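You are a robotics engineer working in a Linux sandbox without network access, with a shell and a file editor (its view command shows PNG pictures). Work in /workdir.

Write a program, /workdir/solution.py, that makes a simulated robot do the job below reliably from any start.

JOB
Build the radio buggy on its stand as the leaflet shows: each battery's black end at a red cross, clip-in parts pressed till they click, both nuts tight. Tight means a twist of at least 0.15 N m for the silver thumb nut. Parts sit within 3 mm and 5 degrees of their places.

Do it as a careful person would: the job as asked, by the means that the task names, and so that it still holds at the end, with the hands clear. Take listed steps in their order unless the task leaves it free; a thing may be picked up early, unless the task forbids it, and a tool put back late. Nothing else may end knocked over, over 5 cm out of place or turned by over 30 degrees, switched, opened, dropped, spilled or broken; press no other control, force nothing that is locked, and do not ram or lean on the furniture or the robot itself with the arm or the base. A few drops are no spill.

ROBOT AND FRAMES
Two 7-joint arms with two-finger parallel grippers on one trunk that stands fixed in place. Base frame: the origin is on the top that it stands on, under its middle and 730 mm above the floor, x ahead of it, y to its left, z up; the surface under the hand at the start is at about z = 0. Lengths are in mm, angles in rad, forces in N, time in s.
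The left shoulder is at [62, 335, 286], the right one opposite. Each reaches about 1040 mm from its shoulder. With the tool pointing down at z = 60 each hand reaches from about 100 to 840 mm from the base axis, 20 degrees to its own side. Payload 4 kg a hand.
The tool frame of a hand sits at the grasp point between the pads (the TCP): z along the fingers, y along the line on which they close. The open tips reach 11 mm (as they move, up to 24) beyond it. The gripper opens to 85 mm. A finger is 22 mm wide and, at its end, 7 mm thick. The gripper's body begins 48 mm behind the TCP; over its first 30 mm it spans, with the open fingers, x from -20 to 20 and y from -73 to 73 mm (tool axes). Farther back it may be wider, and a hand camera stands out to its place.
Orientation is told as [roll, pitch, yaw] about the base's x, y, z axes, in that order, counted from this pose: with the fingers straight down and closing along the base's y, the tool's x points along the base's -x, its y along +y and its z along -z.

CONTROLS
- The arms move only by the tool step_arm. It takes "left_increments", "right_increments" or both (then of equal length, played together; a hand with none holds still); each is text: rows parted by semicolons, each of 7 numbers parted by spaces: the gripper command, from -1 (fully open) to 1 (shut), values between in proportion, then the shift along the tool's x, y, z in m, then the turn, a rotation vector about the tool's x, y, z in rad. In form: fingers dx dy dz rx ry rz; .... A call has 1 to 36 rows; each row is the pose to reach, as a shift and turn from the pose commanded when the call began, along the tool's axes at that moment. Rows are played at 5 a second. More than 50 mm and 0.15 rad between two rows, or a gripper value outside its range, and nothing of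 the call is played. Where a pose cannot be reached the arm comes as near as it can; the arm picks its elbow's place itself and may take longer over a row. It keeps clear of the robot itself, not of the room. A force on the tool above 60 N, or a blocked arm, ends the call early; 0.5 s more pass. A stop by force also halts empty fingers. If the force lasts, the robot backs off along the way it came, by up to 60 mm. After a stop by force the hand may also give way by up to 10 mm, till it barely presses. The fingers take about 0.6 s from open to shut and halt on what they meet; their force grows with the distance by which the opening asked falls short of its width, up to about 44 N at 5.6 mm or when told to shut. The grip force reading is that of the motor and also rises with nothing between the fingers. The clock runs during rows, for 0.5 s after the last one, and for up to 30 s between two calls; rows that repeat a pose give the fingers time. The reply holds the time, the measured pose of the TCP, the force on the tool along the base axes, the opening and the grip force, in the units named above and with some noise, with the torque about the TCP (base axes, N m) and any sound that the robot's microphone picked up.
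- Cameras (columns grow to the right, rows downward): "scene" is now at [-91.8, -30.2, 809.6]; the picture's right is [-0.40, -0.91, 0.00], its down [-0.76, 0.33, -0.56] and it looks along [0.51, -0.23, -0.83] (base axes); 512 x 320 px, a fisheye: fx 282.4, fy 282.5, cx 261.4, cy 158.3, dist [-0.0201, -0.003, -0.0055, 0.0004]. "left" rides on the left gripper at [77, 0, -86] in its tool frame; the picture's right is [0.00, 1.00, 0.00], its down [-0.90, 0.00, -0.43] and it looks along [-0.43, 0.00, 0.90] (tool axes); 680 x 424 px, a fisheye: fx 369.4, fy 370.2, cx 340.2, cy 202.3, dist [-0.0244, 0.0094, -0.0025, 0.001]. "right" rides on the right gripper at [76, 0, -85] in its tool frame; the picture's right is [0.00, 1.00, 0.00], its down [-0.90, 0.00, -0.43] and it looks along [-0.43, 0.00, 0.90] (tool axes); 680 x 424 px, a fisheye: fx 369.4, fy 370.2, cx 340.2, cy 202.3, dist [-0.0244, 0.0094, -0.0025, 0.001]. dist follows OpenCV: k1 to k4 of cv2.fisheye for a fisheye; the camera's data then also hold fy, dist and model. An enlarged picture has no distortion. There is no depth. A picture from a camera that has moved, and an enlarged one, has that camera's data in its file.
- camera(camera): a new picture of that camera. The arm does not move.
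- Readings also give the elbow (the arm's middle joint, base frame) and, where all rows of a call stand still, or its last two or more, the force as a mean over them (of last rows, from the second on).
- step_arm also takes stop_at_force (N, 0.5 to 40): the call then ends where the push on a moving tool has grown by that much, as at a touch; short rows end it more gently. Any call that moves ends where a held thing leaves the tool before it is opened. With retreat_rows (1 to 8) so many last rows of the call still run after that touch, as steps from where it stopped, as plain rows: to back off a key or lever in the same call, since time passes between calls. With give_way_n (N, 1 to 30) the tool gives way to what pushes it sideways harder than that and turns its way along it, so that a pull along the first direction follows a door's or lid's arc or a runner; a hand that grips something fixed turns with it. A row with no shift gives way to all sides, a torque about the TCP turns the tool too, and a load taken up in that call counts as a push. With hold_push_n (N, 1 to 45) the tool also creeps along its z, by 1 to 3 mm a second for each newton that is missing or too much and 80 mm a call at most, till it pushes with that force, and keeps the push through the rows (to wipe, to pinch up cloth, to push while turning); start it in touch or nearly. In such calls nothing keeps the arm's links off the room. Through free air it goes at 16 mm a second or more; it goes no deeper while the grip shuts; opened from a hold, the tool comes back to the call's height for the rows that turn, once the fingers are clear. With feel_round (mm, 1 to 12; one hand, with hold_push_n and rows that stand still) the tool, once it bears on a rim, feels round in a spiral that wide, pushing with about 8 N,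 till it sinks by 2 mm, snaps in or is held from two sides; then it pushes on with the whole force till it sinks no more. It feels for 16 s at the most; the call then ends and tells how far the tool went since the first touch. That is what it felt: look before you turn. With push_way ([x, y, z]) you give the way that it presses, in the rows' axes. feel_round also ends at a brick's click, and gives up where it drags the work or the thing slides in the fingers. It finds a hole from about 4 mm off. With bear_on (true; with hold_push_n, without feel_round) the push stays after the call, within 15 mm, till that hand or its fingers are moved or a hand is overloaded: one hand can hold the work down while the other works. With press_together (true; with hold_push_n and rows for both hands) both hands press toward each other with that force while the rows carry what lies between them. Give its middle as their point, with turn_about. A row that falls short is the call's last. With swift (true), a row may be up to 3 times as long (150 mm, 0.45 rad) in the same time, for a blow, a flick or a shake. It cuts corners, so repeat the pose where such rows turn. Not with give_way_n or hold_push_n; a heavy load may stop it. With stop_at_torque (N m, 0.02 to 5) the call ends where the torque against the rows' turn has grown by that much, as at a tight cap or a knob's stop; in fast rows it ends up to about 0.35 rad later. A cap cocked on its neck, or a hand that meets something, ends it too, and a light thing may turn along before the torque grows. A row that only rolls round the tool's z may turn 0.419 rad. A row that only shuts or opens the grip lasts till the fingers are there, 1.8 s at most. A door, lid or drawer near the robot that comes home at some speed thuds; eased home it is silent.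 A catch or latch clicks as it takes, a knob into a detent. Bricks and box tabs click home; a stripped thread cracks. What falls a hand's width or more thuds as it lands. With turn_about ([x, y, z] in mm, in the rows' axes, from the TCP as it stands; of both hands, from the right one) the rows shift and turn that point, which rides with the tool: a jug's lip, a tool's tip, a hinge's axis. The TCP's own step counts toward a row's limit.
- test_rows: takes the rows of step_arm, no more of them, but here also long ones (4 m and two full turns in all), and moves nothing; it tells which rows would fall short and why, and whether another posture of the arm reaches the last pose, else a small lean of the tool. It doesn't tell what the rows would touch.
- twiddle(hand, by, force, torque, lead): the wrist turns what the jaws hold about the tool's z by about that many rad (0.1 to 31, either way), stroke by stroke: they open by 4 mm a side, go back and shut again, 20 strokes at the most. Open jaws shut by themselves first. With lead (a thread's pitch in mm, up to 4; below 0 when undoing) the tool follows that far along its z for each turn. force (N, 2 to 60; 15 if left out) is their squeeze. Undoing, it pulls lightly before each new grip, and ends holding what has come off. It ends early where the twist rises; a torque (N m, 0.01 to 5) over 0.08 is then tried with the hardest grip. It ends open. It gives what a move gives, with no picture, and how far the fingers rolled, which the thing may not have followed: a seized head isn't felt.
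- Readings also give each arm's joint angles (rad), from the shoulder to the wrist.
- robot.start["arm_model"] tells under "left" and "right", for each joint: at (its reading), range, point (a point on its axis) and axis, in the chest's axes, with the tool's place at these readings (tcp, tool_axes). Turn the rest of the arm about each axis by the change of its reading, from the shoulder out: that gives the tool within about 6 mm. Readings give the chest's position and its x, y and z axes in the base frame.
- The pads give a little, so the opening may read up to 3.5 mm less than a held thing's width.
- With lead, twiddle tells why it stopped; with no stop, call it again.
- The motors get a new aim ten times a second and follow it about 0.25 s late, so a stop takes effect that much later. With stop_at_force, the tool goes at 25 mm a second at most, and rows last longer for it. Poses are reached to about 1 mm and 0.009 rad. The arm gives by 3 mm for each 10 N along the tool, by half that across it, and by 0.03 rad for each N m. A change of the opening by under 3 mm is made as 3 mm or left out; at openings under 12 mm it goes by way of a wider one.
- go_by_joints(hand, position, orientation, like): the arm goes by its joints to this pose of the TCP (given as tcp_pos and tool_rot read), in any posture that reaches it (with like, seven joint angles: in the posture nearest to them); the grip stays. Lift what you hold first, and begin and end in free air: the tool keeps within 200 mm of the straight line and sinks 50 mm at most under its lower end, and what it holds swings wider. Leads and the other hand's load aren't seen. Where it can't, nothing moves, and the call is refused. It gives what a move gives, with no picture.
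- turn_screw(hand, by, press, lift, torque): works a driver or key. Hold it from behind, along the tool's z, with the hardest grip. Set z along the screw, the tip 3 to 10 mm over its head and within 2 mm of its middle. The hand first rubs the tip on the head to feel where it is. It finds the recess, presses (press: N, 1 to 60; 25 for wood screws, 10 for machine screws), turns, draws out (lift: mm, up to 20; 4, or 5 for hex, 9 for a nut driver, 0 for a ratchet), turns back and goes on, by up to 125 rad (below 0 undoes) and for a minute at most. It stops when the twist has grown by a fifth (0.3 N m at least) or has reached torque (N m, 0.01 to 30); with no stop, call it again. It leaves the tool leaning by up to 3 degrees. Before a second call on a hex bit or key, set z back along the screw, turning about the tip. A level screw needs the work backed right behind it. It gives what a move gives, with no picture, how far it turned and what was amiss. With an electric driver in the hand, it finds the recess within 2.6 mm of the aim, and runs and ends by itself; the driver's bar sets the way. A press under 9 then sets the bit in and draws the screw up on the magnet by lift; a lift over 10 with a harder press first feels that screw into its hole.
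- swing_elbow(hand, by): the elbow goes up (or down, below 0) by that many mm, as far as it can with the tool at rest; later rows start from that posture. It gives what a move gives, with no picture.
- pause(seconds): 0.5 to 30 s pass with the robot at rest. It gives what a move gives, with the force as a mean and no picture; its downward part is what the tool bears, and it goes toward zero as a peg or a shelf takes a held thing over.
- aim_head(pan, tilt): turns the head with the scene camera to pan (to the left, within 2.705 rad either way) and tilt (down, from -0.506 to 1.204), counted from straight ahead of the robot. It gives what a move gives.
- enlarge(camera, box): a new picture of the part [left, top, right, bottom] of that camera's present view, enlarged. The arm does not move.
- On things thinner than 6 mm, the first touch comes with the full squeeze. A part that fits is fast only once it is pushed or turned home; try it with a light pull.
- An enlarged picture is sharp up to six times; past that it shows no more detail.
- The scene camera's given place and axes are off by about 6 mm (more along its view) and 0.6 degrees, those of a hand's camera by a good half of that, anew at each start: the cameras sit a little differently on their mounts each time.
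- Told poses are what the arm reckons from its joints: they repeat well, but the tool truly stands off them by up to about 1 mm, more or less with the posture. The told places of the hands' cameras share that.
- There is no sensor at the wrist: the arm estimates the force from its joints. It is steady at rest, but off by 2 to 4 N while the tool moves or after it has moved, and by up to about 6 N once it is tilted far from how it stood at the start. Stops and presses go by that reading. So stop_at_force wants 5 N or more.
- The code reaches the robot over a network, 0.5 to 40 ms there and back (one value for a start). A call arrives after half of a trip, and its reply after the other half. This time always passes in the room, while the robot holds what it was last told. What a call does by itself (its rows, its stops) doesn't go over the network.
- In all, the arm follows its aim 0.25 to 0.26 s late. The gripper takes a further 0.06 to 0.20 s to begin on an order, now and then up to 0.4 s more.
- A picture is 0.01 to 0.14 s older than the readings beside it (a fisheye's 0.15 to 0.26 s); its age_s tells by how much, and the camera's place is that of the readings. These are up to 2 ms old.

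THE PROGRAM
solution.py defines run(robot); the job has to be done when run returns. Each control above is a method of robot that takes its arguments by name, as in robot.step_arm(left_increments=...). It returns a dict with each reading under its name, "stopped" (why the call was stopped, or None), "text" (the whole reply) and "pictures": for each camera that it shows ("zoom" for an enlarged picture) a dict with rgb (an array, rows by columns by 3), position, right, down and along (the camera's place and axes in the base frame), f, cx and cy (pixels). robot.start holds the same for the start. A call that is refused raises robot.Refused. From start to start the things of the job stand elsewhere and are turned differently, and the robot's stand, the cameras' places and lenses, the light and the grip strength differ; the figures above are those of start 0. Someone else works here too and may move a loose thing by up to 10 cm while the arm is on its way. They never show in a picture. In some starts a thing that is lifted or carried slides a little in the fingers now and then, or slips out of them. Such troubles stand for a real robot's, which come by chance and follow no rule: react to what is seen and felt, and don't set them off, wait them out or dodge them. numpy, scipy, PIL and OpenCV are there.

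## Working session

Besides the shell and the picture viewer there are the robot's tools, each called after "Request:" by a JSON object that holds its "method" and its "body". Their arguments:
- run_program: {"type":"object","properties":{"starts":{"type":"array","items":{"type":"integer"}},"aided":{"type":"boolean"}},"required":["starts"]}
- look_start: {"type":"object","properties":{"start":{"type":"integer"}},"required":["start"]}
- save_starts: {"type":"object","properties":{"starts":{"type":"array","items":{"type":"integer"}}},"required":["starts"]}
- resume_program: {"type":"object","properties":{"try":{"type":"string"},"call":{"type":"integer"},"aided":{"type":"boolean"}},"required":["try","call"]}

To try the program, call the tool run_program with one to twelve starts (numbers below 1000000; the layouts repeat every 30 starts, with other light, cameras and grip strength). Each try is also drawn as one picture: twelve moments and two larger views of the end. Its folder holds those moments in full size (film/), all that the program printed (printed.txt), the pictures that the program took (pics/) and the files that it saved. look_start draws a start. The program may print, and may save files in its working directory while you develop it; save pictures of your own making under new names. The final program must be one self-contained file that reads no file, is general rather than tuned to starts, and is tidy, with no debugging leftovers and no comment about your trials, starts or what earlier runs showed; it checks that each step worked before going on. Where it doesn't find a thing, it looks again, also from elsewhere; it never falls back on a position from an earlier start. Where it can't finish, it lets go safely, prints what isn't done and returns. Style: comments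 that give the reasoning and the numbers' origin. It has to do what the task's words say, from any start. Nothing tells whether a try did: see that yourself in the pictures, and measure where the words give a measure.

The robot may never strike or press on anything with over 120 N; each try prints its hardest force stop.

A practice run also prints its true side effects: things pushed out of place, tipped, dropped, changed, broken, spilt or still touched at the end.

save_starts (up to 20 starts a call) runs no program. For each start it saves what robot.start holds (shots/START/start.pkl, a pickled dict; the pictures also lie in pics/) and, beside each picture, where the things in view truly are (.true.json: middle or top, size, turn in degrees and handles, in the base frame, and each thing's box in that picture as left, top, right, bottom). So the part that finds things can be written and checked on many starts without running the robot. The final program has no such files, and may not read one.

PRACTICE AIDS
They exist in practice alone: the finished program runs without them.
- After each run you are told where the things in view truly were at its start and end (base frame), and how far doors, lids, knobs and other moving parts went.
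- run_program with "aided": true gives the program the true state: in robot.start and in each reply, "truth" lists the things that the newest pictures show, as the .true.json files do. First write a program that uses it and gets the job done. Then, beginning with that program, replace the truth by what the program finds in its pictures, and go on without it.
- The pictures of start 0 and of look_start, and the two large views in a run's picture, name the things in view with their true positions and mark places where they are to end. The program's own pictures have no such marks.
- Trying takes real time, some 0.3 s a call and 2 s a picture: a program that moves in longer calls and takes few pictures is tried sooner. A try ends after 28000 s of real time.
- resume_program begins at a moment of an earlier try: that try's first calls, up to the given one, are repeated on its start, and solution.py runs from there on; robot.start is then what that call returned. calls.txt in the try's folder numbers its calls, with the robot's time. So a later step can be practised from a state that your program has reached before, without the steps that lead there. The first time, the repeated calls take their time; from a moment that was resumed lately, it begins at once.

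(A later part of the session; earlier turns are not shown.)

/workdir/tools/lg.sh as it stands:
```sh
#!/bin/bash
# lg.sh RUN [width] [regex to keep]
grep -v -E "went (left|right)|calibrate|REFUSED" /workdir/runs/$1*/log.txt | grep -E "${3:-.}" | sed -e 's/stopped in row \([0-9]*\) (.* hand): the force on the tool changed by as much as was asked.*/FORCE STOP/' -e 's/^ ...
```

Request:
{"method": "run_program", "body": {"starts": [34,47,40,8,11,18]}}

```text
start 34: the program ran to its end; ended at 664 s after 268 calls; force stops 0; side effects: none; picture: runs/035_start34/film.png
truly, at the start (base frame, mm): geared rear axle middle [281.0, 66.0, 24.0], turned -84.0 degrees; plain front axle middle [322.0, 186.0, 24.0], turned -109.0 degrees; buggy body middle [199.0, -442.0, 16.0], turned 4.0 degrees; toy motor middle [174.0, -19.0, 8.0], turned 22.0 degrees; gearbox cover middle [135.0, 120.0, 14.0], turned -31.0 degrees; axle clamp middle [403.0, -55.0, 11.0], turned 172.0 degrees; orange battery middle [464.0, 231.0, 7.0], turned 95.0 degrees; orange battery middle [556.0, 154.0, 7.0], turned 154.0 degrees; orange battery middle [423.0, 100.0, 17.0], turned -176.0 degrees; radio receiver middle [195.0, -145.0, 9.0], turned 139.0 degrees; buggy bumper middle [594.0, -553.0, 7.0], turned -87.0 degrees; silver thumb nut middle [417.0, -144.0, 14.0], turned -114.0 degrees; silver thumb nut middle [341.0, -386.0, 14.0], turned -104.0 degrees; buggy aerial middle [450.0, -445.0, 58.0], turned -90.0 degrees; buggy wing middle [580.0, -573.0, 18.0], turned -71.0 degrees; buggy leaflet middle [607.0, -221.0, 133.0], turned -95.0 degrees
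truly, at the end (base frame, mm): geared rear axle middle [281.0, 66.0, 24.0], turned -84.0 degrees; plain front axle middle [322.0, 186.0, 24.0], turned -109.0 degrees; buggy body middle [199.0, -442.0, 16.0], turned 4.0 degrees; toy motor middle [420.0, -229.0, 8.0], turned -180.0 degrees; gearbox cover middle [135.0, 120.0, 14.0], turned -31.0 degrees; axle clamp middle [403.0, -55.0, 11.0], turned 172.0 degrees; orange battery middle [464.0, 231.0, 7.0], turned 95.0 degrees; orange battery middle [556.0, 154.0, 7.0], turned 154.0 degrees; orange battery middle [423.0, 100.0, 17.0], turned -176.0 degrees; radio receiver middle [195.0, -145.0, 9.0], turned 139.0 degrees; buggy bumper middle [594.0, -553.0, 7.0], turned -87.0 degrees; silver thumb nut middle [417.0, -144.0, 14.0], turned -114.0 degrees; silver thumb nut middle [341.0, -386.0, 14.0], turned -104.0 degrees; buggy aerial middle [450.0, -445.0, 58.0], turned -90.0 degrees; buggy wing middle [580.0, -573.0, 18.0], turned -71.0 degrees; buggy chassis middle [310.0, -150.0, 54.0], turned -90.0 degrees
motor: it cannot be brought to its place
motor: it cannot be brought to its place
motor: it cannot be brought to its place
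motor: it cannot be brought to its place
motor: it cannot be brought to its place
motor: it cannot be brought to its place
motor: it cannot be brought to its place
motor: it cannot be brought to its place
motor: it cannot be brought to its place
motor: it cannot be brought to its place
"solution.py", line 1809, in do_next
    raise Trouble(f'the {step.kind.name} could not be fitted')
<run_path>.Trouble: the motor could not be fitted

start 47: the program ran to its end; ended at 1274 s after 269 calls; force stops 0; side effects: none; picture: runs/035_start47/film.png
truly, at the start (base frame, mm): geared rear axle middle [235.0, 28.0, 24.0], turned -80.0 degrees; plain front axle middle [127.0, 150.0, 24.0], turned -91.0 degrees; buggy body middle [143.0, -479.0, 16.0], turned -90.0 degrees; toy motor middle [51.0, 249.0, 8.0], turned -49.0 degrees; gearbox cover middle [214.0, 363.0, 14.0], turned -64.0 degrees; axle clamp middle [410.0, 291.0, 11.0], turned 74.0 degrees; orange battery middle [247.0, 116.0, 7.0], turned 126.0 degrees; orange battery middle [367.0, 10.0, 13.0], turned 88.0 degrees; orange battery middle [310.0, -126.0, 7.0], turned -169.0 degrees; radio receiver middle [291.0, -230.0, 9.0], turned 122.0 degrees; buggy bumper middle [-48.0, -341.0, 7.0], turned -168.0 degrees; silver thumb nut middle [340.0, -382.0, 24.0], turned 86.0 degrees; silver thumb nut middle [480.0, -479.0, 14.0], turned 63.0 degrees; buggy aerial middle [350.0, -445.0, 58.0], turned -90.0 degrees; buggy wing middle [284.0, -472.0, 12.0], turned 170.0 degrees; buggy leaflet middle [502.0, -189.0, 133.0], turned -88.0 degrees
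truly, at the end (base frame, mm): geared rear axle middle [209.0, -68.0, 45.0], turned -90.0 degrees; plain front axle middle [127.0, 150.0, 24.0], turned -91.0 degrees; buggy body middle [143.0, -479.0, 16.0], turned -90.0 degrees; toy motor middle [208.0, -84.0, 45.0], turned -90.0 degrees; gearbox cover middle [214.0, 363.0, 14.0], turned -64.0 degrees; axle clamp middle [410.0, 291.0, 11.0], turned 74.0 degrees; orange battery middle [247.0, 116.0, 7.0], turned 126.0 degrees; orange battery middle [367.0, 10.0, 13.0], turned 88.0 degrees; orange battery middle [310.0, -126.0, 7.0], turned -169.0 degrees; radio receiver middle [291.0, -230.0, 9.0], turned 122.0 degrees; buggy bumper middle [-48.0, -341.0, 7.0], turned -168.0 degrees; silver thumb nut middle [340.0, -382.0, 24.0], turned 86.0 degrees; silver thumb nut middle [480.0, -479.0, 14.0], turned 63.0 degrees; buggy aerial middle [350.0, -445.0, 58.0], turned -90.0 degrees; buggy wing middle [284.0, -472.0, 12.0], turned 170.0 degrees; buggy leaflet middle [502.0, -189.0, 133.0], turned -88.0 degrees
gearbox cover: the right arm has no clear way
gearbox cover: the right arm has no clear way
gearbox cover: the right arm has no clear way
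gearbox cover: the right arm has no clear way
gearbox cover: the right arm has no clear way
gearbox cover: the right arm has no clear way
gearbox cover: the right arm has no clear way
gearbox cover: the right arm has no clear way
gearbox cover: the right arm has no clear way
gearbox cover: the right arm has no clear way
n.py", line 1809, in do_next
    raise Trouble(f'the {step.kind.name} could not be fitted')
<run_path>.Trouble: the gearbox cover could not be fitted

start 40: the program ran to its end; ended at 1787 s after 619 calls; force stops 0; side effects: none; picture: runs/035_start40/film.png
truly, at the start (base frame, mm): geared rear axle middle [140.0, 9.0, 24.0], turned -96.0 degrees; plain front axle middle [186.0, 164.0, 24.0], turned -95.0 degrees; buggy body middle [223.0, -482.0, 16.0], turned 114.0 degrees; toy motor middle [74.0, 225.0, 8.0], turned 77.0 degrees; gearbox cover middle [413.0, -62.0, 14.0], turned 3.0 degrees; axle clamp middle [315.0, 320.0, 11.0], turned -159.0 degrees; orange battery middle [503.0, 91.0, 7.0], turned 105.0 degrees; orange battery middle [439.0, 78.0, 17.0], turned -1.0 degrees; orange battery middle [381.0, 22.0, 7.0], turned -81.0 degrees; radio receiver middle [478.0, -225.0, 9.0], turned -120.0 degrees; buggy bumper middle [378.0, -310.0, 7.0], turned -77.0 degrees; silver thumb nut middle [232.0, -270.0, 14.0], turned -167.0 degrees; silver thumb nut middle [488.0, -386.0, 11.0], turned -78.0 degrees; buggy aerial middle [450.0, -445.0, 58.0], turned -90.0 degrees; buggy wing middle [380.0, -546.0, 12.0], turned -28.0 degrees; buggy leaflet middle [623.0, -174.0, 133.0], turned -89.0 degrees
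truly, at the end (base frame, mm): geared rear axle middle [310.0, -68.0, 45.0], turned -90.0 degrees; plain front axle middle [311.0, -232.0, 45.0], turned -90.0 degrees; buggy body middle [310.0, -159.0, 68.0], turned -90.0 degrees; toy motor middle [308.0, -84.0, 45.0], turned -90.0 degrees; gearbox cover middle [310.0, -74.0, 47.0], turned 90.0 degrees; axle clamp middle [310.0, -232.0, 44.0], turned 90.0 degrees; orange battery middle [310.0, -142.0, 39.0], turned -89.0 degrees; orange battery middle [328.0, -142.0, 39.0], turned -90.0 degrees; orange battery middle [293.0, -142.0, 39.0], turned -90.0 degrees; radio receiver middle [310.0, -188.0, 41.0], turned -90.0 degrees; buggy bumper middle [310.0, -265.0, 39.0], turned -90.0 degrees; silver thumb nut middle [310.0, -106.0, 81.0], turned 57.0 degrees; silver thumb nut middle [310.0, -210.0, 81.0], turned -12.0 degrees; buggy aerial middle [323.0, -74.0, 114.0], turned -15.0 degrees; buggy wing middle [310.0, -39.0, 65.0], turned 90.0 degrees; buggy chassis middle [310.0, -150.0, 54.0], turned -90.0 degrees
body: it does not lie as it did
built

start 8: the simulator could not run this start; take another

start 11: the program ran to its end; ended at 2175 s after 620 calls; force stops 0; side effects: none; picture: runs/035_start11/film.png
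truly, at the start (base frame, mm): geared rear axle middle [207.0, 131.0, 24.0], turned -80.0 degrees; plain front axle middle [295.0, 261.0, 24.0], turned -106.0 degrees; buggy body middle [240.0, -361.0, 16.0], turned -60.0 degrees; toy motor middle [146.0, 259.0, 8.0], turned 11.0 degrees; gearbox cover middle [459.0, 332.0, 14.0], turned -4.0 degrees; axle clamp middle [181.0, 334.0, 11.0], turned 113.0 degrees; orange battery middle [440.0, 250.0, 17.0], turned 0.0 degrees; orange battery middle [382.0, 94.0, 7.0], turned -18.0 degrees; orange battery middle [324.0, 170.0, 7.0], turned -180.0 degrees; radio receiver middle [362.0, -329.0, 9.0], turned -149.0 degrees; buggy bumper middle [396.0, -41.0, 7.0], turned -86.0 degrees; silver thumb nut middle [423.0, -155.0, 14.0], turned -149.0 degrees; silver thumb nut middle [630.0, -344.0, 14.0], turned 92.0 degrees; buggy aerial middle [450.0, -345.0, 58.0], turned -90.0 degrees; buggy wing middle [208.0, -149.0, 12.0], turned 173.0 degrees; buggy leaflet middle [600.0, -90.0, 133.0], turned -84.0 degrees
truly, at the end (base frame, mm): geared rear axle middle [309.0, 32.0, 45.0], turned -89.0 degrees; plain front axle middle [309.0, -131.0, 45.0], turned 91.0 degrees; buggy body middle [310.0, -59.0, 68.0], turned -90.0 degrees; toy motor middle [307.0, 17.0, 45.0], turned -90.0 degrees; gearbox cover middle [309.0, 26.0, 47.0], turned 90.0 degrees; axle clamp middle [310.0, -132.0, 44.0], turned -89.0 degrees; orange battery middle [310.0, -42.0, 39.0], turned -90.0 degrees; orange battery middle [292.0, -42.0, 39.0], turned -90.0 degrees; orange battery middle [328.0, -42.0, 39.0], turned -90.0 degrees; radio receiver middle [310.0, -88.0, 41.0], turned 90.0 degrees; buggy bumper middle [311.0, -164.0, 39.0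], turned -90.0 degrees; silver thumb nut middle [310.0, -6.0, 81.0], turned 75.0 degrees; silver thumb nut middle [310.0, -110.0, 81.0], turned 117.0 degrees; buggy aerial middle [324.0, 26.0, 114.0], turned 31.0 degrees; buggy wing middle [208.0, -149.0, 12.0], turned 173.0 degrees; buggy chassis middle [310.0, -50.0, 54.0], turned -90.0 degrees
axle clamp: the fingers missed it
battery: stopped (left hand): the held thing left the tool; the commanded pose is now the measured one
wing: the right arm has no clear way
wing: the right arm has no clear way
wing: the right arm has no clear way
wing: the right arm has no clear way
wing: the right arm has no clear way
wing: the right arm has no clear way
wing: the right arm has no clear way
wing: the right arm has no clear way
wing: the right arm has no clear way
wing: the right arm has no clear way
 "solution.py", line 1809, in do_next
    raise Trouble(f'the {step.kind.name} could not be fitted')
<run_path>.Trouble: the wing could not be fitted

start 18: the program ran to its end; ended at 5714 s after 1666 calls; force stops 1, the hardest at 60 N; side effects: none; picture: runs/035_start18/film.png
truly, at the start (base frame, mm): geared rear axle middle [267.0, 45.0, 24.0], turned -91.0 degrees; plain front axle middle [279.0, 200.0, 24.0], turned -95.0 degrees; buggy body middle [211.0, -474.0, 16.0], turned -69.0 degrees; toy motor middle [152.0, -46.0, 8.0], turned 70.0 degrees; gearbox cover middle [348.0, 281.0, 14.0], turned -107.0 degrees; axle clamp middle [48.0, 161.0, 11.0], turned 165.0 degrees; orange battery middle [409.0, 237.0, 7.0], turned 27.0 degrees; orange battery middle [295.0, 126.0, 7.0], turned -38.0 degrees; orange battery middle [440.0, 8.0, 7.0], turned -109.0 degrees; radio receiver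 middle [371.0, -122.0, 9.0], turned -52.0 degrees; buggy bumper middle [475.0, -526.0, 7.0], turned 7.0 degrees; silver thumb nut middle [347.0, -307.0, 14.0], turned -22.0 degrees; silver thumb nut middle [545.0, -386.0, 14.0], turned -29.0 degrees; buggy aerial middle [400.0, -445.0, 58.0], turned -90.0 degrees; buggy wing middle [376.0, -244.0, 12.0], turned -76.0 degrees; buggy leaflet middle [552.0, -124.0, 133.0], turned -90.0 degrees
truly, at the end (base frame, mm): 
wing: it cannot be brought to its place
wing: it cannot be brought to its place
wing: it cannot be brought to its place
wing: it cannot be brought to its place
wing: it cannot be brought to its place
wing: it cannot be brought to its place
wing: it cannot be brought to its place
wing: it cannot be brought to its place
wing: it cannot be brought to its place
wing: it cannot be brought to its place
 "solution.py", line 1809, in do_next
    raise Trouble(f'the {step.kind.name} could not be fitted')
<run_path>.Trouble: the wing could not be fitted
```

```bash
cd /workdir; tools/sm.py 035 | grep -v settle
```

```text
== 035_start11
 s0 74 plan motor right 0.28 False 0.27 0.26 1
 s0 111 <step_arm> heard: pop
 s3 186 buggy 0.65 [-0.01 -2.13 0.58] 0.04
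 s4 209 TROUBLE axle clamp the fingers missed it
 s4 215 plan axle clamp right 1.04 False 0.26 0.26 1
 s7 325 <go_by_joints> stopped (left hand): the held thing left the tool; the commanded pose is now the measured one
 s7 325 TROUBLE battery stopped (left hand): the held thing left the tool; the commanded pose is now the measured one
 s13 567 placed 0.73 [-0.15 1.53 0.46] 0.86 0
 s14 573 plan wing right 2.48 False 1.04 0.79 1
 s14 575 TROUBLE wing the right arm has no clear way
 s14 578 plan wing right 3.98 False 1.04 0.79 1
 s14 580 TROUBLE wing the right arm has no clear way
 s14 583 plan wing right 4.51 False 1.04 0.79 1
 s14 585 TROUBLE wing the right arm has no clear way
 s14 588 plan wing right 5.48 False 1.04 0.79 1
 s14 590 TROUBLE wing the right arm has no clear way
 s14 593 plan wing right 6.01 False 1.04 0.79 1
 s14 595 TROUBLE wing the right arm has no clear way
 s14 598 plan wing right 6.98 False 1.04 0.79 1
 s14 600 TROUBLE wing the right arm has no clear way
 s14 603 plan wing right 7.51 False 1.04 0.79 1
 s14 605 TROUBLE wing the right arm has no clear way
 s14 608 plan wing right 8.48 False 1.04 0.79 1
 s14 610 TROUBLE wing the right arm has no clear way
 s14 613 plan wing right 9.98 False 1.04 0.79 1
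 s14 615 TROUBLE wing the right arm has no clear way
 s14 618 plan wing right 11.49 False 1.04 0.79 1
 s14 620 TROUBLE wing the right arm has no clear way
 s14 raise Trouble(f'the {step.kind.name} could not be fitted')
 s14 <run_path>.Trouble: the wing could not be fitted
  CHECKPOINT 14 call 568 cpu 609 mem 560 | <run_path>.Trouble: the wing could not be fitted
== 035_start18
 s0 77 plan motor left 0.03 False 0.00 0.00 1
 s0 81 approach 0.90 4.01 0.00 2.16
 s0 112 <step_arm> heard: pop
 s0 120 <step_arm> stopped in row 3 (left hand): the held thing left the tool; the commanded pose is now the measured one
 s0 121 buggy 0.44 [-0.9 -1.51 -0.] 0.28
 s4 205 plan axle clamp right 0.10 False 0.00 0.00 0
 s5 247 plan battery right 4.12 False 0.27 0.26 1
 s8 357 plan bumper right 0.23 False 0.00 0.00 0
 s10 428 plan body right 0.25 False 0.27 0.26 1
 s14 597 plan wing right 2.25 False 1.05 0.79 1
 s14 REFUSED go_by_joints it found no way there; nothing moved {'hand': 'right', 'position': array([229.72, 120.8 , 98.64]), 'orientation': array([-0. , -0.78, 2.36]), 'like': array([0.74, 0.75, 
 s14 614 plan wing right 1.96 False 1.05 0.77 1
 s14 632 plan wing right 2.22 False 1.03 0.79 1
 s14 649 plan wing right 1.96 False 1.05 0.77 1
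 s14 667 plan wing right 2.22 False 1.03 0.79 1
 s14 684 plan wing right 1.96 False 1.05 0.77 1
 s14 702 TROUBLE wing it cannot be brought to its place
 s14 705 plan wing right 2.25 False 1.05 0.79 1
 s14 721 plan wing right 1.96 False 1.05 0.77 1
 s14 739 plan wing right 2.22 False 1.03 0.79 1
 s14 756 plan wing right 1.96 False 1.05 0.77 1
 s14 774 plan wing right 2.22 False 1.03 0.79 1
 s14 791 plan wing right 1.96 False 1.05 0.77 1
 s14 809 TROUBLE wing it cannot be brought to its place
 s14 812 plan wing right 2.25 False 1.05 0.79 1
 s14 828 plan wing right 1.96 False 1.05 0.77 1
 s14 846 plan wing right 2.22 False 1.03 0.79 1
 s14 850 plan wing right 2.24 False 1.04 0.79 1
 s14 866 plan wing right 1.96 False 1.05 0.77 1
 s14 884 plan wing right 2.22 False 1.03 0.79 1
 s14 901 TROUBLE wing it cannot be brought to its place
 s14 906 plan wing right 1.96 False 1.04 0.77 1
 s14 924 plan wing right 2.22 False 1.03 0.79 1
 s14 941 plan wing right 1.96 False 1.05 0.77 1
 s14 959 plan wing right 2.22 False 1.03 0.79 1
 s14 976 plan wing right 1.96 False 1.05 0.77 1
 s14 994 plan wing right 2.22 False 1.03 0.79 1
 s14 1011 TROUBLE wing it cannot be brought to its place
 s14 1015 plan wing right 1.96 False 1.04 0.77 1
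 s14 1033 plan wing right 2.22 False 1.03 0.79 1
 s14 1050 plan wing right 1.96 False 1.05 0.77 1
 s14 1068 plan wing right 2.22 False 1.03 0.79 1
 s14 1085 plan wing right 1.96 False 1.05 0.77 1
 s14 1103 plan wing right 2.22 False 1.03 0.79 1
 s14 1120 TROUBLE wing it cannot be brought to its place
 s14 1124 plan wing right 1.96 False 1.05 0.77 1
 s14 1142 plan wing right 2.22 False 1.03 0.79 1
 s14 1159 plan wing right 1.96 False 1.05 0.77 1
 s14 1177 plan wing right 2.22 False 1.03 0.79 1
 s14 1194 plan wing right 1.96 False 1.05 0.77 1
 s14 1212 plan wing right 2.22 False 1.03 0.79 1
 s14 1229 TROUBLE wing it cannot be brought to its place
 s14 1233 plan wing right 1.96 False 1.04 0.77 1
 s14 1251 plan wing right 2.22 False 1.03 0.79 1
 s14 1268 plan wing right 1.96 False 1.05 0.77 1
 s14 1286 plan wing right 2.22 False 1.03 0.79 1
 s14 1303 plan wing right 1.96 False 1.05 0.77 1
 s14 1321 plan wing right 2.22 False 1.03 0.79 1
 s14 1338 TROUBLE wing it cannot be brought to its place
 s14 1342 plan wing right 1.96 False 1.04 0.77 1
 s14 1360 plan wing right 2.22 False 1.03 0.79 1
 s14 1377 plan wing right 1.96 False 1.05 0.77 1
 s14 1395 plan wing right 2.22 False 1.03 0.79 1
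 s14 1412 plan wing right 1.96 False 1.05 0.77 1
 s14 1430 plan wing right 2.22 False 1.03 0.79 1
 s14 1447 TROUBLE wing it cannot be brought to its place
 s14 1451 plan wing right 1.96 False 1.04 0.77 1
 s14 1469 plan wing right 2.22 False 1.03 0.79 1
 s14 1486 plan wing right 1.96 False 1.05 0.77 1
 s14 1504 plan wing right 2.22 False 1.03 0.79 1
 s14 1521 plan wing right 1.96 False 1.05 0.77 1
 s14 1539 plan wing right 2.22 False 1.03 0.79 1
 s14 1556 TROUBLE wing it cannot be brought to its place
 s14 1560 plan wing right 1.96 False 1.04 0.77 1
 s14 1578 plan wing right 2.22 False 1.03 0.79 1
 s14 1595 plan wing right 1.96 False 1.05 0.77 1
 s14 1613 plan wing right 2.22 False 1.03 0.79 1
 s14 1630 plan wing right 1.96 False 1.05 0.77 1
 s14 1648 plan wing right 2.22 False 1.03 0.79 1
 s14 1665 TROUBLE wing it cannot be brought to its place
 s14 raise Trouble(f'the {step.kind.name} could not be fitted')
 s14 <run_path>.Trouble: the wing could not be fitted
  CHECKPOINT 14 call 593 cpu 857 mem 622 | <run_path>.Trouble: the wing could not be fitted
== 035_start34
 s0 82 plan motor left 0.10 False 0.02 0.00 1
 s0 111 TROUBLE motor it cannot be brought to its place
 s0 128 TROUBLE motor it cannot be brought to its place
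 s0 145 TROUBLE motor it cannot be brought to its place
 s0 162 TROUBLE motor it cannot be brought to its place
 s0 179 TROUBLE motor it cannot be brought to its place
 s0 198 TROUBLE motor it cannot be brought to its place
 s0 217 TROUBLE motor it cannot be brought to its place
 s0 234 TROUBLE motor it cannot be brought to its place
 s0 250 TROUBLE motor it cannot be brought to its place
 s0 268 TROUBLE motor it cannot be brought to its place
 s0 raise Trouble(f'the {step.kind.name} could not be fitted')
 s0 <run_path>.Trouble: the motor could not be fitted
  CHECKPOINT 0 call 79 cpu 92 mem 434 | <run_path>.Trouble: the motor could not be fitted
== 035_start40
 s0 91 plan motor right 0.33 False 0.27 0.26 2
 s0 REFUSED go_by_joints it found no way there; nothing moved {'hand': 'right', 'position': array([307.44, -96.79, 144.37]), 'orientation': array([-0.01, -0.52, 1.58]), 'like': array([0.31, 0.27
 s1 159 placed 0.66 [0.15 0.35 0.36] 0.66 0
 s10 393 approach 0.11 2.03 0.03 0.04
 s10 393 TROUBLE body it does not lie as it did
 s11 437 down True [-0.37 -0.48 12.83] [-1.2 0.6 1.6]
 s14 575 plan wing right 0.09 False 0.01 0.02 1
  CHECKPOINT 15 call 614 cpu 480 mem 527 | built
== 035_start47
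 s0 156 plan motor right 2.08 False 0.26 0.26 1
 s2 233 TROUBLE gearbox cover the right arm has no clear way
 s2 237 TROUBLE gearbox cover the right arm has no clear way
 s2 241 TROUBLE gearbox cover the right arm has no clear way
 s2 245 TROUBLE gearbox cover the right arm has no clear way
 s2 249 TROUBLE gearbox cover the right arm has no clear way
 s2 253 TROUBLE gearbox cover the right arm has no clear way
 s2 257 TROUBLE gearbox cover the right arm has no clear way
 s2 261 TROUBLE gearbox cover the right arm has no clear way
 s2 265 TROUBLE gearbox cover the right arm has no clear way
 s2 269 TROUBLE gearbox cover the right arm has no clear way
 s2 raise Trouble(f'the {step.kind.name} could not be fitted')
 s2 <run_path>.Trouble: the gearbox cover could not be fitted
  CHECKPOINT 2 call 228 cpu 551 mem 578 | <run_path>.Trouble: the gearbox cover could not be fitted
== 035_start8
 s0 92 plan motor left 0.05 False 0.01 0.00 1
 s5 245 TROUBLE battery the fingers missed it
 s6 277 TROUBLE battery there is no way to grip it
  CHECKPOINT 6 call 274 cpu 239 mem 490 | battery: there is no way to grip it
```

```bash
cd /workdir && for d in runs/035*; do echo $d $(ls -l --time-style=+%H:%M $d/state_0.pkl $d/log.txt $d/film.png $d/solution.py 2>/dev/null | awk '{print $6,$7}' | sed 's|runs/[^/]*/||g'); done; ls runs/035_start8 | grep -v "^n0"; tail -5 runs/035_start8/log.txt | cut -c1-200; cat runs/035_start8/printed.txt runs/035_start8/fault.txt| tail; tail -3 runs/035_start8/calls.txt; free -m; ps aux --sort=-%cpu | head -5 | cut -c1-160
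```

```text
runs/035_start11 00:00 film.png 08:11 log.txt 06:19 solution.py 06:24 state_0.pkl
runs/035_start18 00:00 film.png 10:50 log.txt 06:19 solution.py 06:24 state_0.pkl
runs/035_start34 00:00 film.png 06:37 log.txt 06:19 solution.py 06:25 state_0.pkl
runs/035_start40 00:00 film.png 06:54 log.txt 06:19 solution.py 06:26 state_0.pkl
runs/035_start47 00:00 film.png 06:55 log.txt 06:19 solution.py 06:30 state_0.pkl
runs/035_start8 09:11 log.txt 06:19 solution.py 06:26 state_0.pkl
fault.txt
log.txt
pics
printed.txt
solution.py
state_0.pkl
state_1.pkl
state_2.pkl
state_3.pkl
state_4.pkl
state_5.pkl
state_6.pkl
 273  703.4  placed 0.87 [-0.01 -0.28 -0.68] 0.87 0
CHECKPOINT 6 call 274 cpu 239 mem 490
 275  707.6  went left 0.01 [573.7 275.7 228.6] took 2.80 at [ 0.04  0.4   0.01  1.66 -0.17  0.85  0.59]
 277  709.1  inspect battery battery(615,249,6)0.79
 277  709.1  TROUBLE battery there is no way to grip it
battery: the fingers missed it
battery: there is no way to grip it
               total        used        free      shared  buff/cache   available
Mem:            3984         359        3509          13         345        3625
Swap:              0           0           0
USER       PID %CPU %MEM    VSZ   RSS TTY      STAT START   TIME COMMAND
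root         1  0.3  0.3  66020 13872 ?        S<Ll 01:27   1:51 /process_api --firecracker-init --addr 0.0.0.0:2024 --max-ws-buffer-size 32768 --block-local-co
root      7010  0.1  0.0      0     0 ?        I    10:50   0:00 [kdamond.0]
root      7009  0.0  0.0      0     0 ?        I    10:50   0:00 [kworker/0:0-events]tail: cannot open 'runs/035_start8/calls.txt' for reading: No such file or directory
```

```bash
cd /workdir; tools/lg.sh 035_start34 150 | awk '$1>=80 && $1<=116' | grep -v CHECK; echo; tools/lg.sh 035_start8 150 | awk '$1>=236' | grep -v CHECK | head -30; echo; tools/lg.sh 035_start18 150 | awk '$1>=104 && $1<=130' | grep -v CHECK; grep -n "above 60\|force" runs/035_start18/log.txt | grep -v "changed by as much" | head -5 | cut -c1-300
```

```text
82 inspect motor motor(175,-20,7)0.89
82 plan motor left 0.10 False 0.02 0.00 1
85 approach 0.93 1.48 0.00 1.55
88 grasp False 34.00 34.00 [-0.01 -0.01 -0.29] [1.2 0. -1.6]
90 in hand [0.83 0.96 0.95 0.95] [-0.02 -0.54 -0.05] [-0.3 0.29 0.46]
94 in hand [0.98 0.98 0.98 0.99] [0. 0. 0.] [0. 0. -0.]
98 plan motor right 3.48 True 1.05 0.53 1
103 approach 0.96 0.85 0.01 -125.63
103 plan motor right 3.49 True 1.05 0.53 1
105 approach 0.96 0.73 0.01 -124.35
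105 plan motor right 3.55 True 1.04 0.53 1
107 approach 0.97 0.13 0.00 -123.84
107 plan motor right 3.54 True 1.04 0.53 1
109 approach 0.97 0.04 0.00 -123.42
109 plan motor right 3.54 True 1.04 0.53 1
111 approach 0.97 0.04 0.00 -123.40
111 TROUBLE motor it cannot be brought to its place
114 inspect motor motor(419,-229,7)0.87
114 plan motor right 3.67 True 1.05 0.53 1

237 inspect battery battery(400,194,6)0.83 battery(392,167,6)0.75
237 plan battery left 1.27 True 0.00 0.00 1
240 approach 0.84 1.17 0.00 2.18
243 grasp False 0.00 14 [-0.1 0.19 0.27] [-1. 2. -1.]
245 TROUBLE battery the fingers missed it
248 inspect battery battery(399,194,6)0.82
248 plan battery left 0.11 True 0.01 0.00 1
251 approach 0.88 1.76 0.00 3.49
254 grasp False 14.00 14 [0.49 0.29 0.4] [0.7 4.2 -0.3]
256 in hand [0.91 0.93 0.92 0.93] [0. 0. 0.] [0. -0. 0.]
261 in hand [0.73 0.76 0.76 0.76] [0. 0. 0.] [0. -0. 0.]
261 buggy 0.85 [0.98 1.25 0.51] 0.01
261 line up [-1.37 1.36 19.37] [0.12 -0.06 -0.14]
263 down False [-0.27 1.06 3.27] [-0.9 6.1 3.5]
267 buggy 0.88 [0.38 0.8 0.14] 0.23
267 placed 0.88 [-0.28 -0.11 -0.51] 0.86 4.00
270 <step_arm> heard: snap | FORCE STOP
271 pressed 27 [1.01 -0.57 -1.07] [-3.2 9.5 27.]
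273 buggy 0.86 [0.41 -0.07 0.34] 0.25
273 placed 0.87 [-0.01 -0.28 -0.68] 0.87 0
277 inspect battery battery(615,249,6)0.79
277 TROUBLE battery there is no way to grip it

107 in hand [0.9 0.9 0.9 0.73] [0. 0. 0.] [-0. 0. -0.]
107 buggy 0.79 [0.42 -0.65 0.23] 0.57
107 line up [1.31 0.8 12.35] [0.18 -0.08 -0.65]
109 down False [0.21 -0.1 0.85] [2.2 1.8 5.6]
110 <step_arm> heard: snap
110 pushed [0.41 -1. -2.45] [-0.3 5.2 25.7]
112 <step_arm> heard: pop
114 buggy 0.85 [0.73 -0.3 -0.29] 0.58
114 placed 0.94 [0.24 0.09 0.11] 0.97 1.20
118 <step_arm> FORCE STOP
119 pressed 27 [2.46 -10.34 12.03] [1.1 4. 28.5]
120 <step_arm> stopped in row 3 (left hand): the held thing left the tool; the commanded pose is now the measured one
121 buggy 0.44 [-0.9 -1.51 -0.] 0.28
121 placed 0.75 [-0.63 0.97 1.55] 0.82 1.20
125 <step_arm> FORCE STOP
126 <step_arm> heard: snap
126 pressed 40 [0.76 -4.04 0.03] [-3.5 4.1 38.7]
127 <step_arm> stops so far: 1, the hardest at 60 N | stopped in row 2 (left hand): the force on the tool passed its limit at 60 N (the readings are f
128 buggy 0.82 [0.41 -0.35 0.05] -0.01
128 placed 0.96 [-0.18 0.22 0.01] 0.96 0
129 <pause> stops so far: 1, the hardest at 60 N
130 <go_by_joints> stops so far: 1, the hardest at 60 N
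108: 127  355.1    <step_arm> stops so far: 1, the hardest at 60 N | stopped in row 2 (left hand): the force on the tool passed its limit at 60 N (the readings are from after the stop); the commanded pose is now the measured one
```

```bash
cd /workdir && grep -E "went|plan|TROUBLE|inspect" runs/035_start47/log.txt | awk '$1>=224 && $1<=238' | sed 's/  */ /g' | cut -c1-150; echo; grep -E "went|plan|TROUBLE|inspect" runs/035_start11/log.txt | awk '$1>=569 && $1<=578' | sed 's/  */ /g' | cut -c1-150; python3 tools/shown.py 035_start8 239 244 249 277 2>&1 | tail -1; ls runs/035_start8/n02[3-7]*
```

```text
 229 774.8 went left 0.01 [236.1 316. 243.7] took 13.66 at [ 0.36 -0.08 0. 2.2 0.17 1.25 -2.52]
 231 776.2 inspect gearbox cover cover(213,362,15)0.86
 231 776.2 plan gearbox cover right 2.14 True 0.03 0.00 0
 232 799.5 went left 0.22 [340. 298.4 270.3] took 9.81 at [ 0.33 -0.02 0.22 2.01 0.01 1.16 0.62]
 233 800.7 TROUBLE gearbox cover the right arm has no clear way
 234 825.2 went left 0.08 [235.8 315.4 243.6] took 9.78 at [ 0.29 -0.08 -0.07 2.2 0.17 1.24 -2.53]
 235 825.2 inspect gearbox cover cover(212,363,15)0.86
 235 825.2 plan gearbox cover right 3.01 True 0.03 0.00 0
 236 852.4 went left 0.16 [339.9 298.4 269.7] took 9.92 at [ 0.27 -0.02 0.15 2. 0.01 1.15 0.62]
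 237 853.3 TROUBLE gearbox cover the right arm has no clear way
 238 878.8 went left 0.01 [235.3 315.8 244.3] took 9.82 at [ 0.36 -0.08 -0. 2.2 0.17 1.25 -2.53]

 569 1686.5 went left 0.17 [340.2 418.6 269.8] took 1.17 at [-0.14 0.01 0.17 1.98 -0. 1.15 1.06]
 570 1688.4 went right 0.02 [347.9 28.1 268.9] took 1.82 at [ 0.78 0.52 0.02 1.31 -0.19 1.5 2.41]
 571 1690.8 went right 0.01 [ 252.5 -148.1 243.5] took 2.40 at [ 0.59 0.14 0.01 1.97 -0.15 1.26 2.63]
 573 1692.3 inspect wing wing(207,-148,11)0.90
 573 1692.3 plan wing right 2.48 False 1.04 0.79 1
 574 1723.5 went left 0.17 [340.2 418.6 269.8] took 1.20 at [-0.14 0.01 0.17 1.98 -0. 1.15 1.06]
 575 1725.4 TROUBLE wing the right arm has no clear way
 576 1739.4 went left 0.17 [340.2 418.6 269.8] took 1.23 at [-0.14 0.01 0.17 1.98 -0. 1.15 1.06]
 578 1740.7 inspect wing wing(207,-148,11)0.89
 578 1740.7 plan wing right 3.98 False 1.04 0.79 1
KeyError: 239
runs/035_start8/n0233_60.pkl
runs/035_start8/n0233_61.pkl
runs/035_start8/n0237_62.pkl
runs/035_start8/n0240_63.pkl
runs/035_start8/n0248_64.pkl
runs/035_start8/n0251_65.pkl
runs/035_start8/n0256_66.pkl
runs/035_start8/n0261_67.pkl
runs/035_start8/n0261_68.pkl
runs/035_start8/n0267_69.pkl
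runs/035_start8/n0267_70.pkl
runs/035_start8/n0273_71.pkl
runs/035_start8/n0273_72.pkl
runs/035_start8/n0277_73.pkl
```

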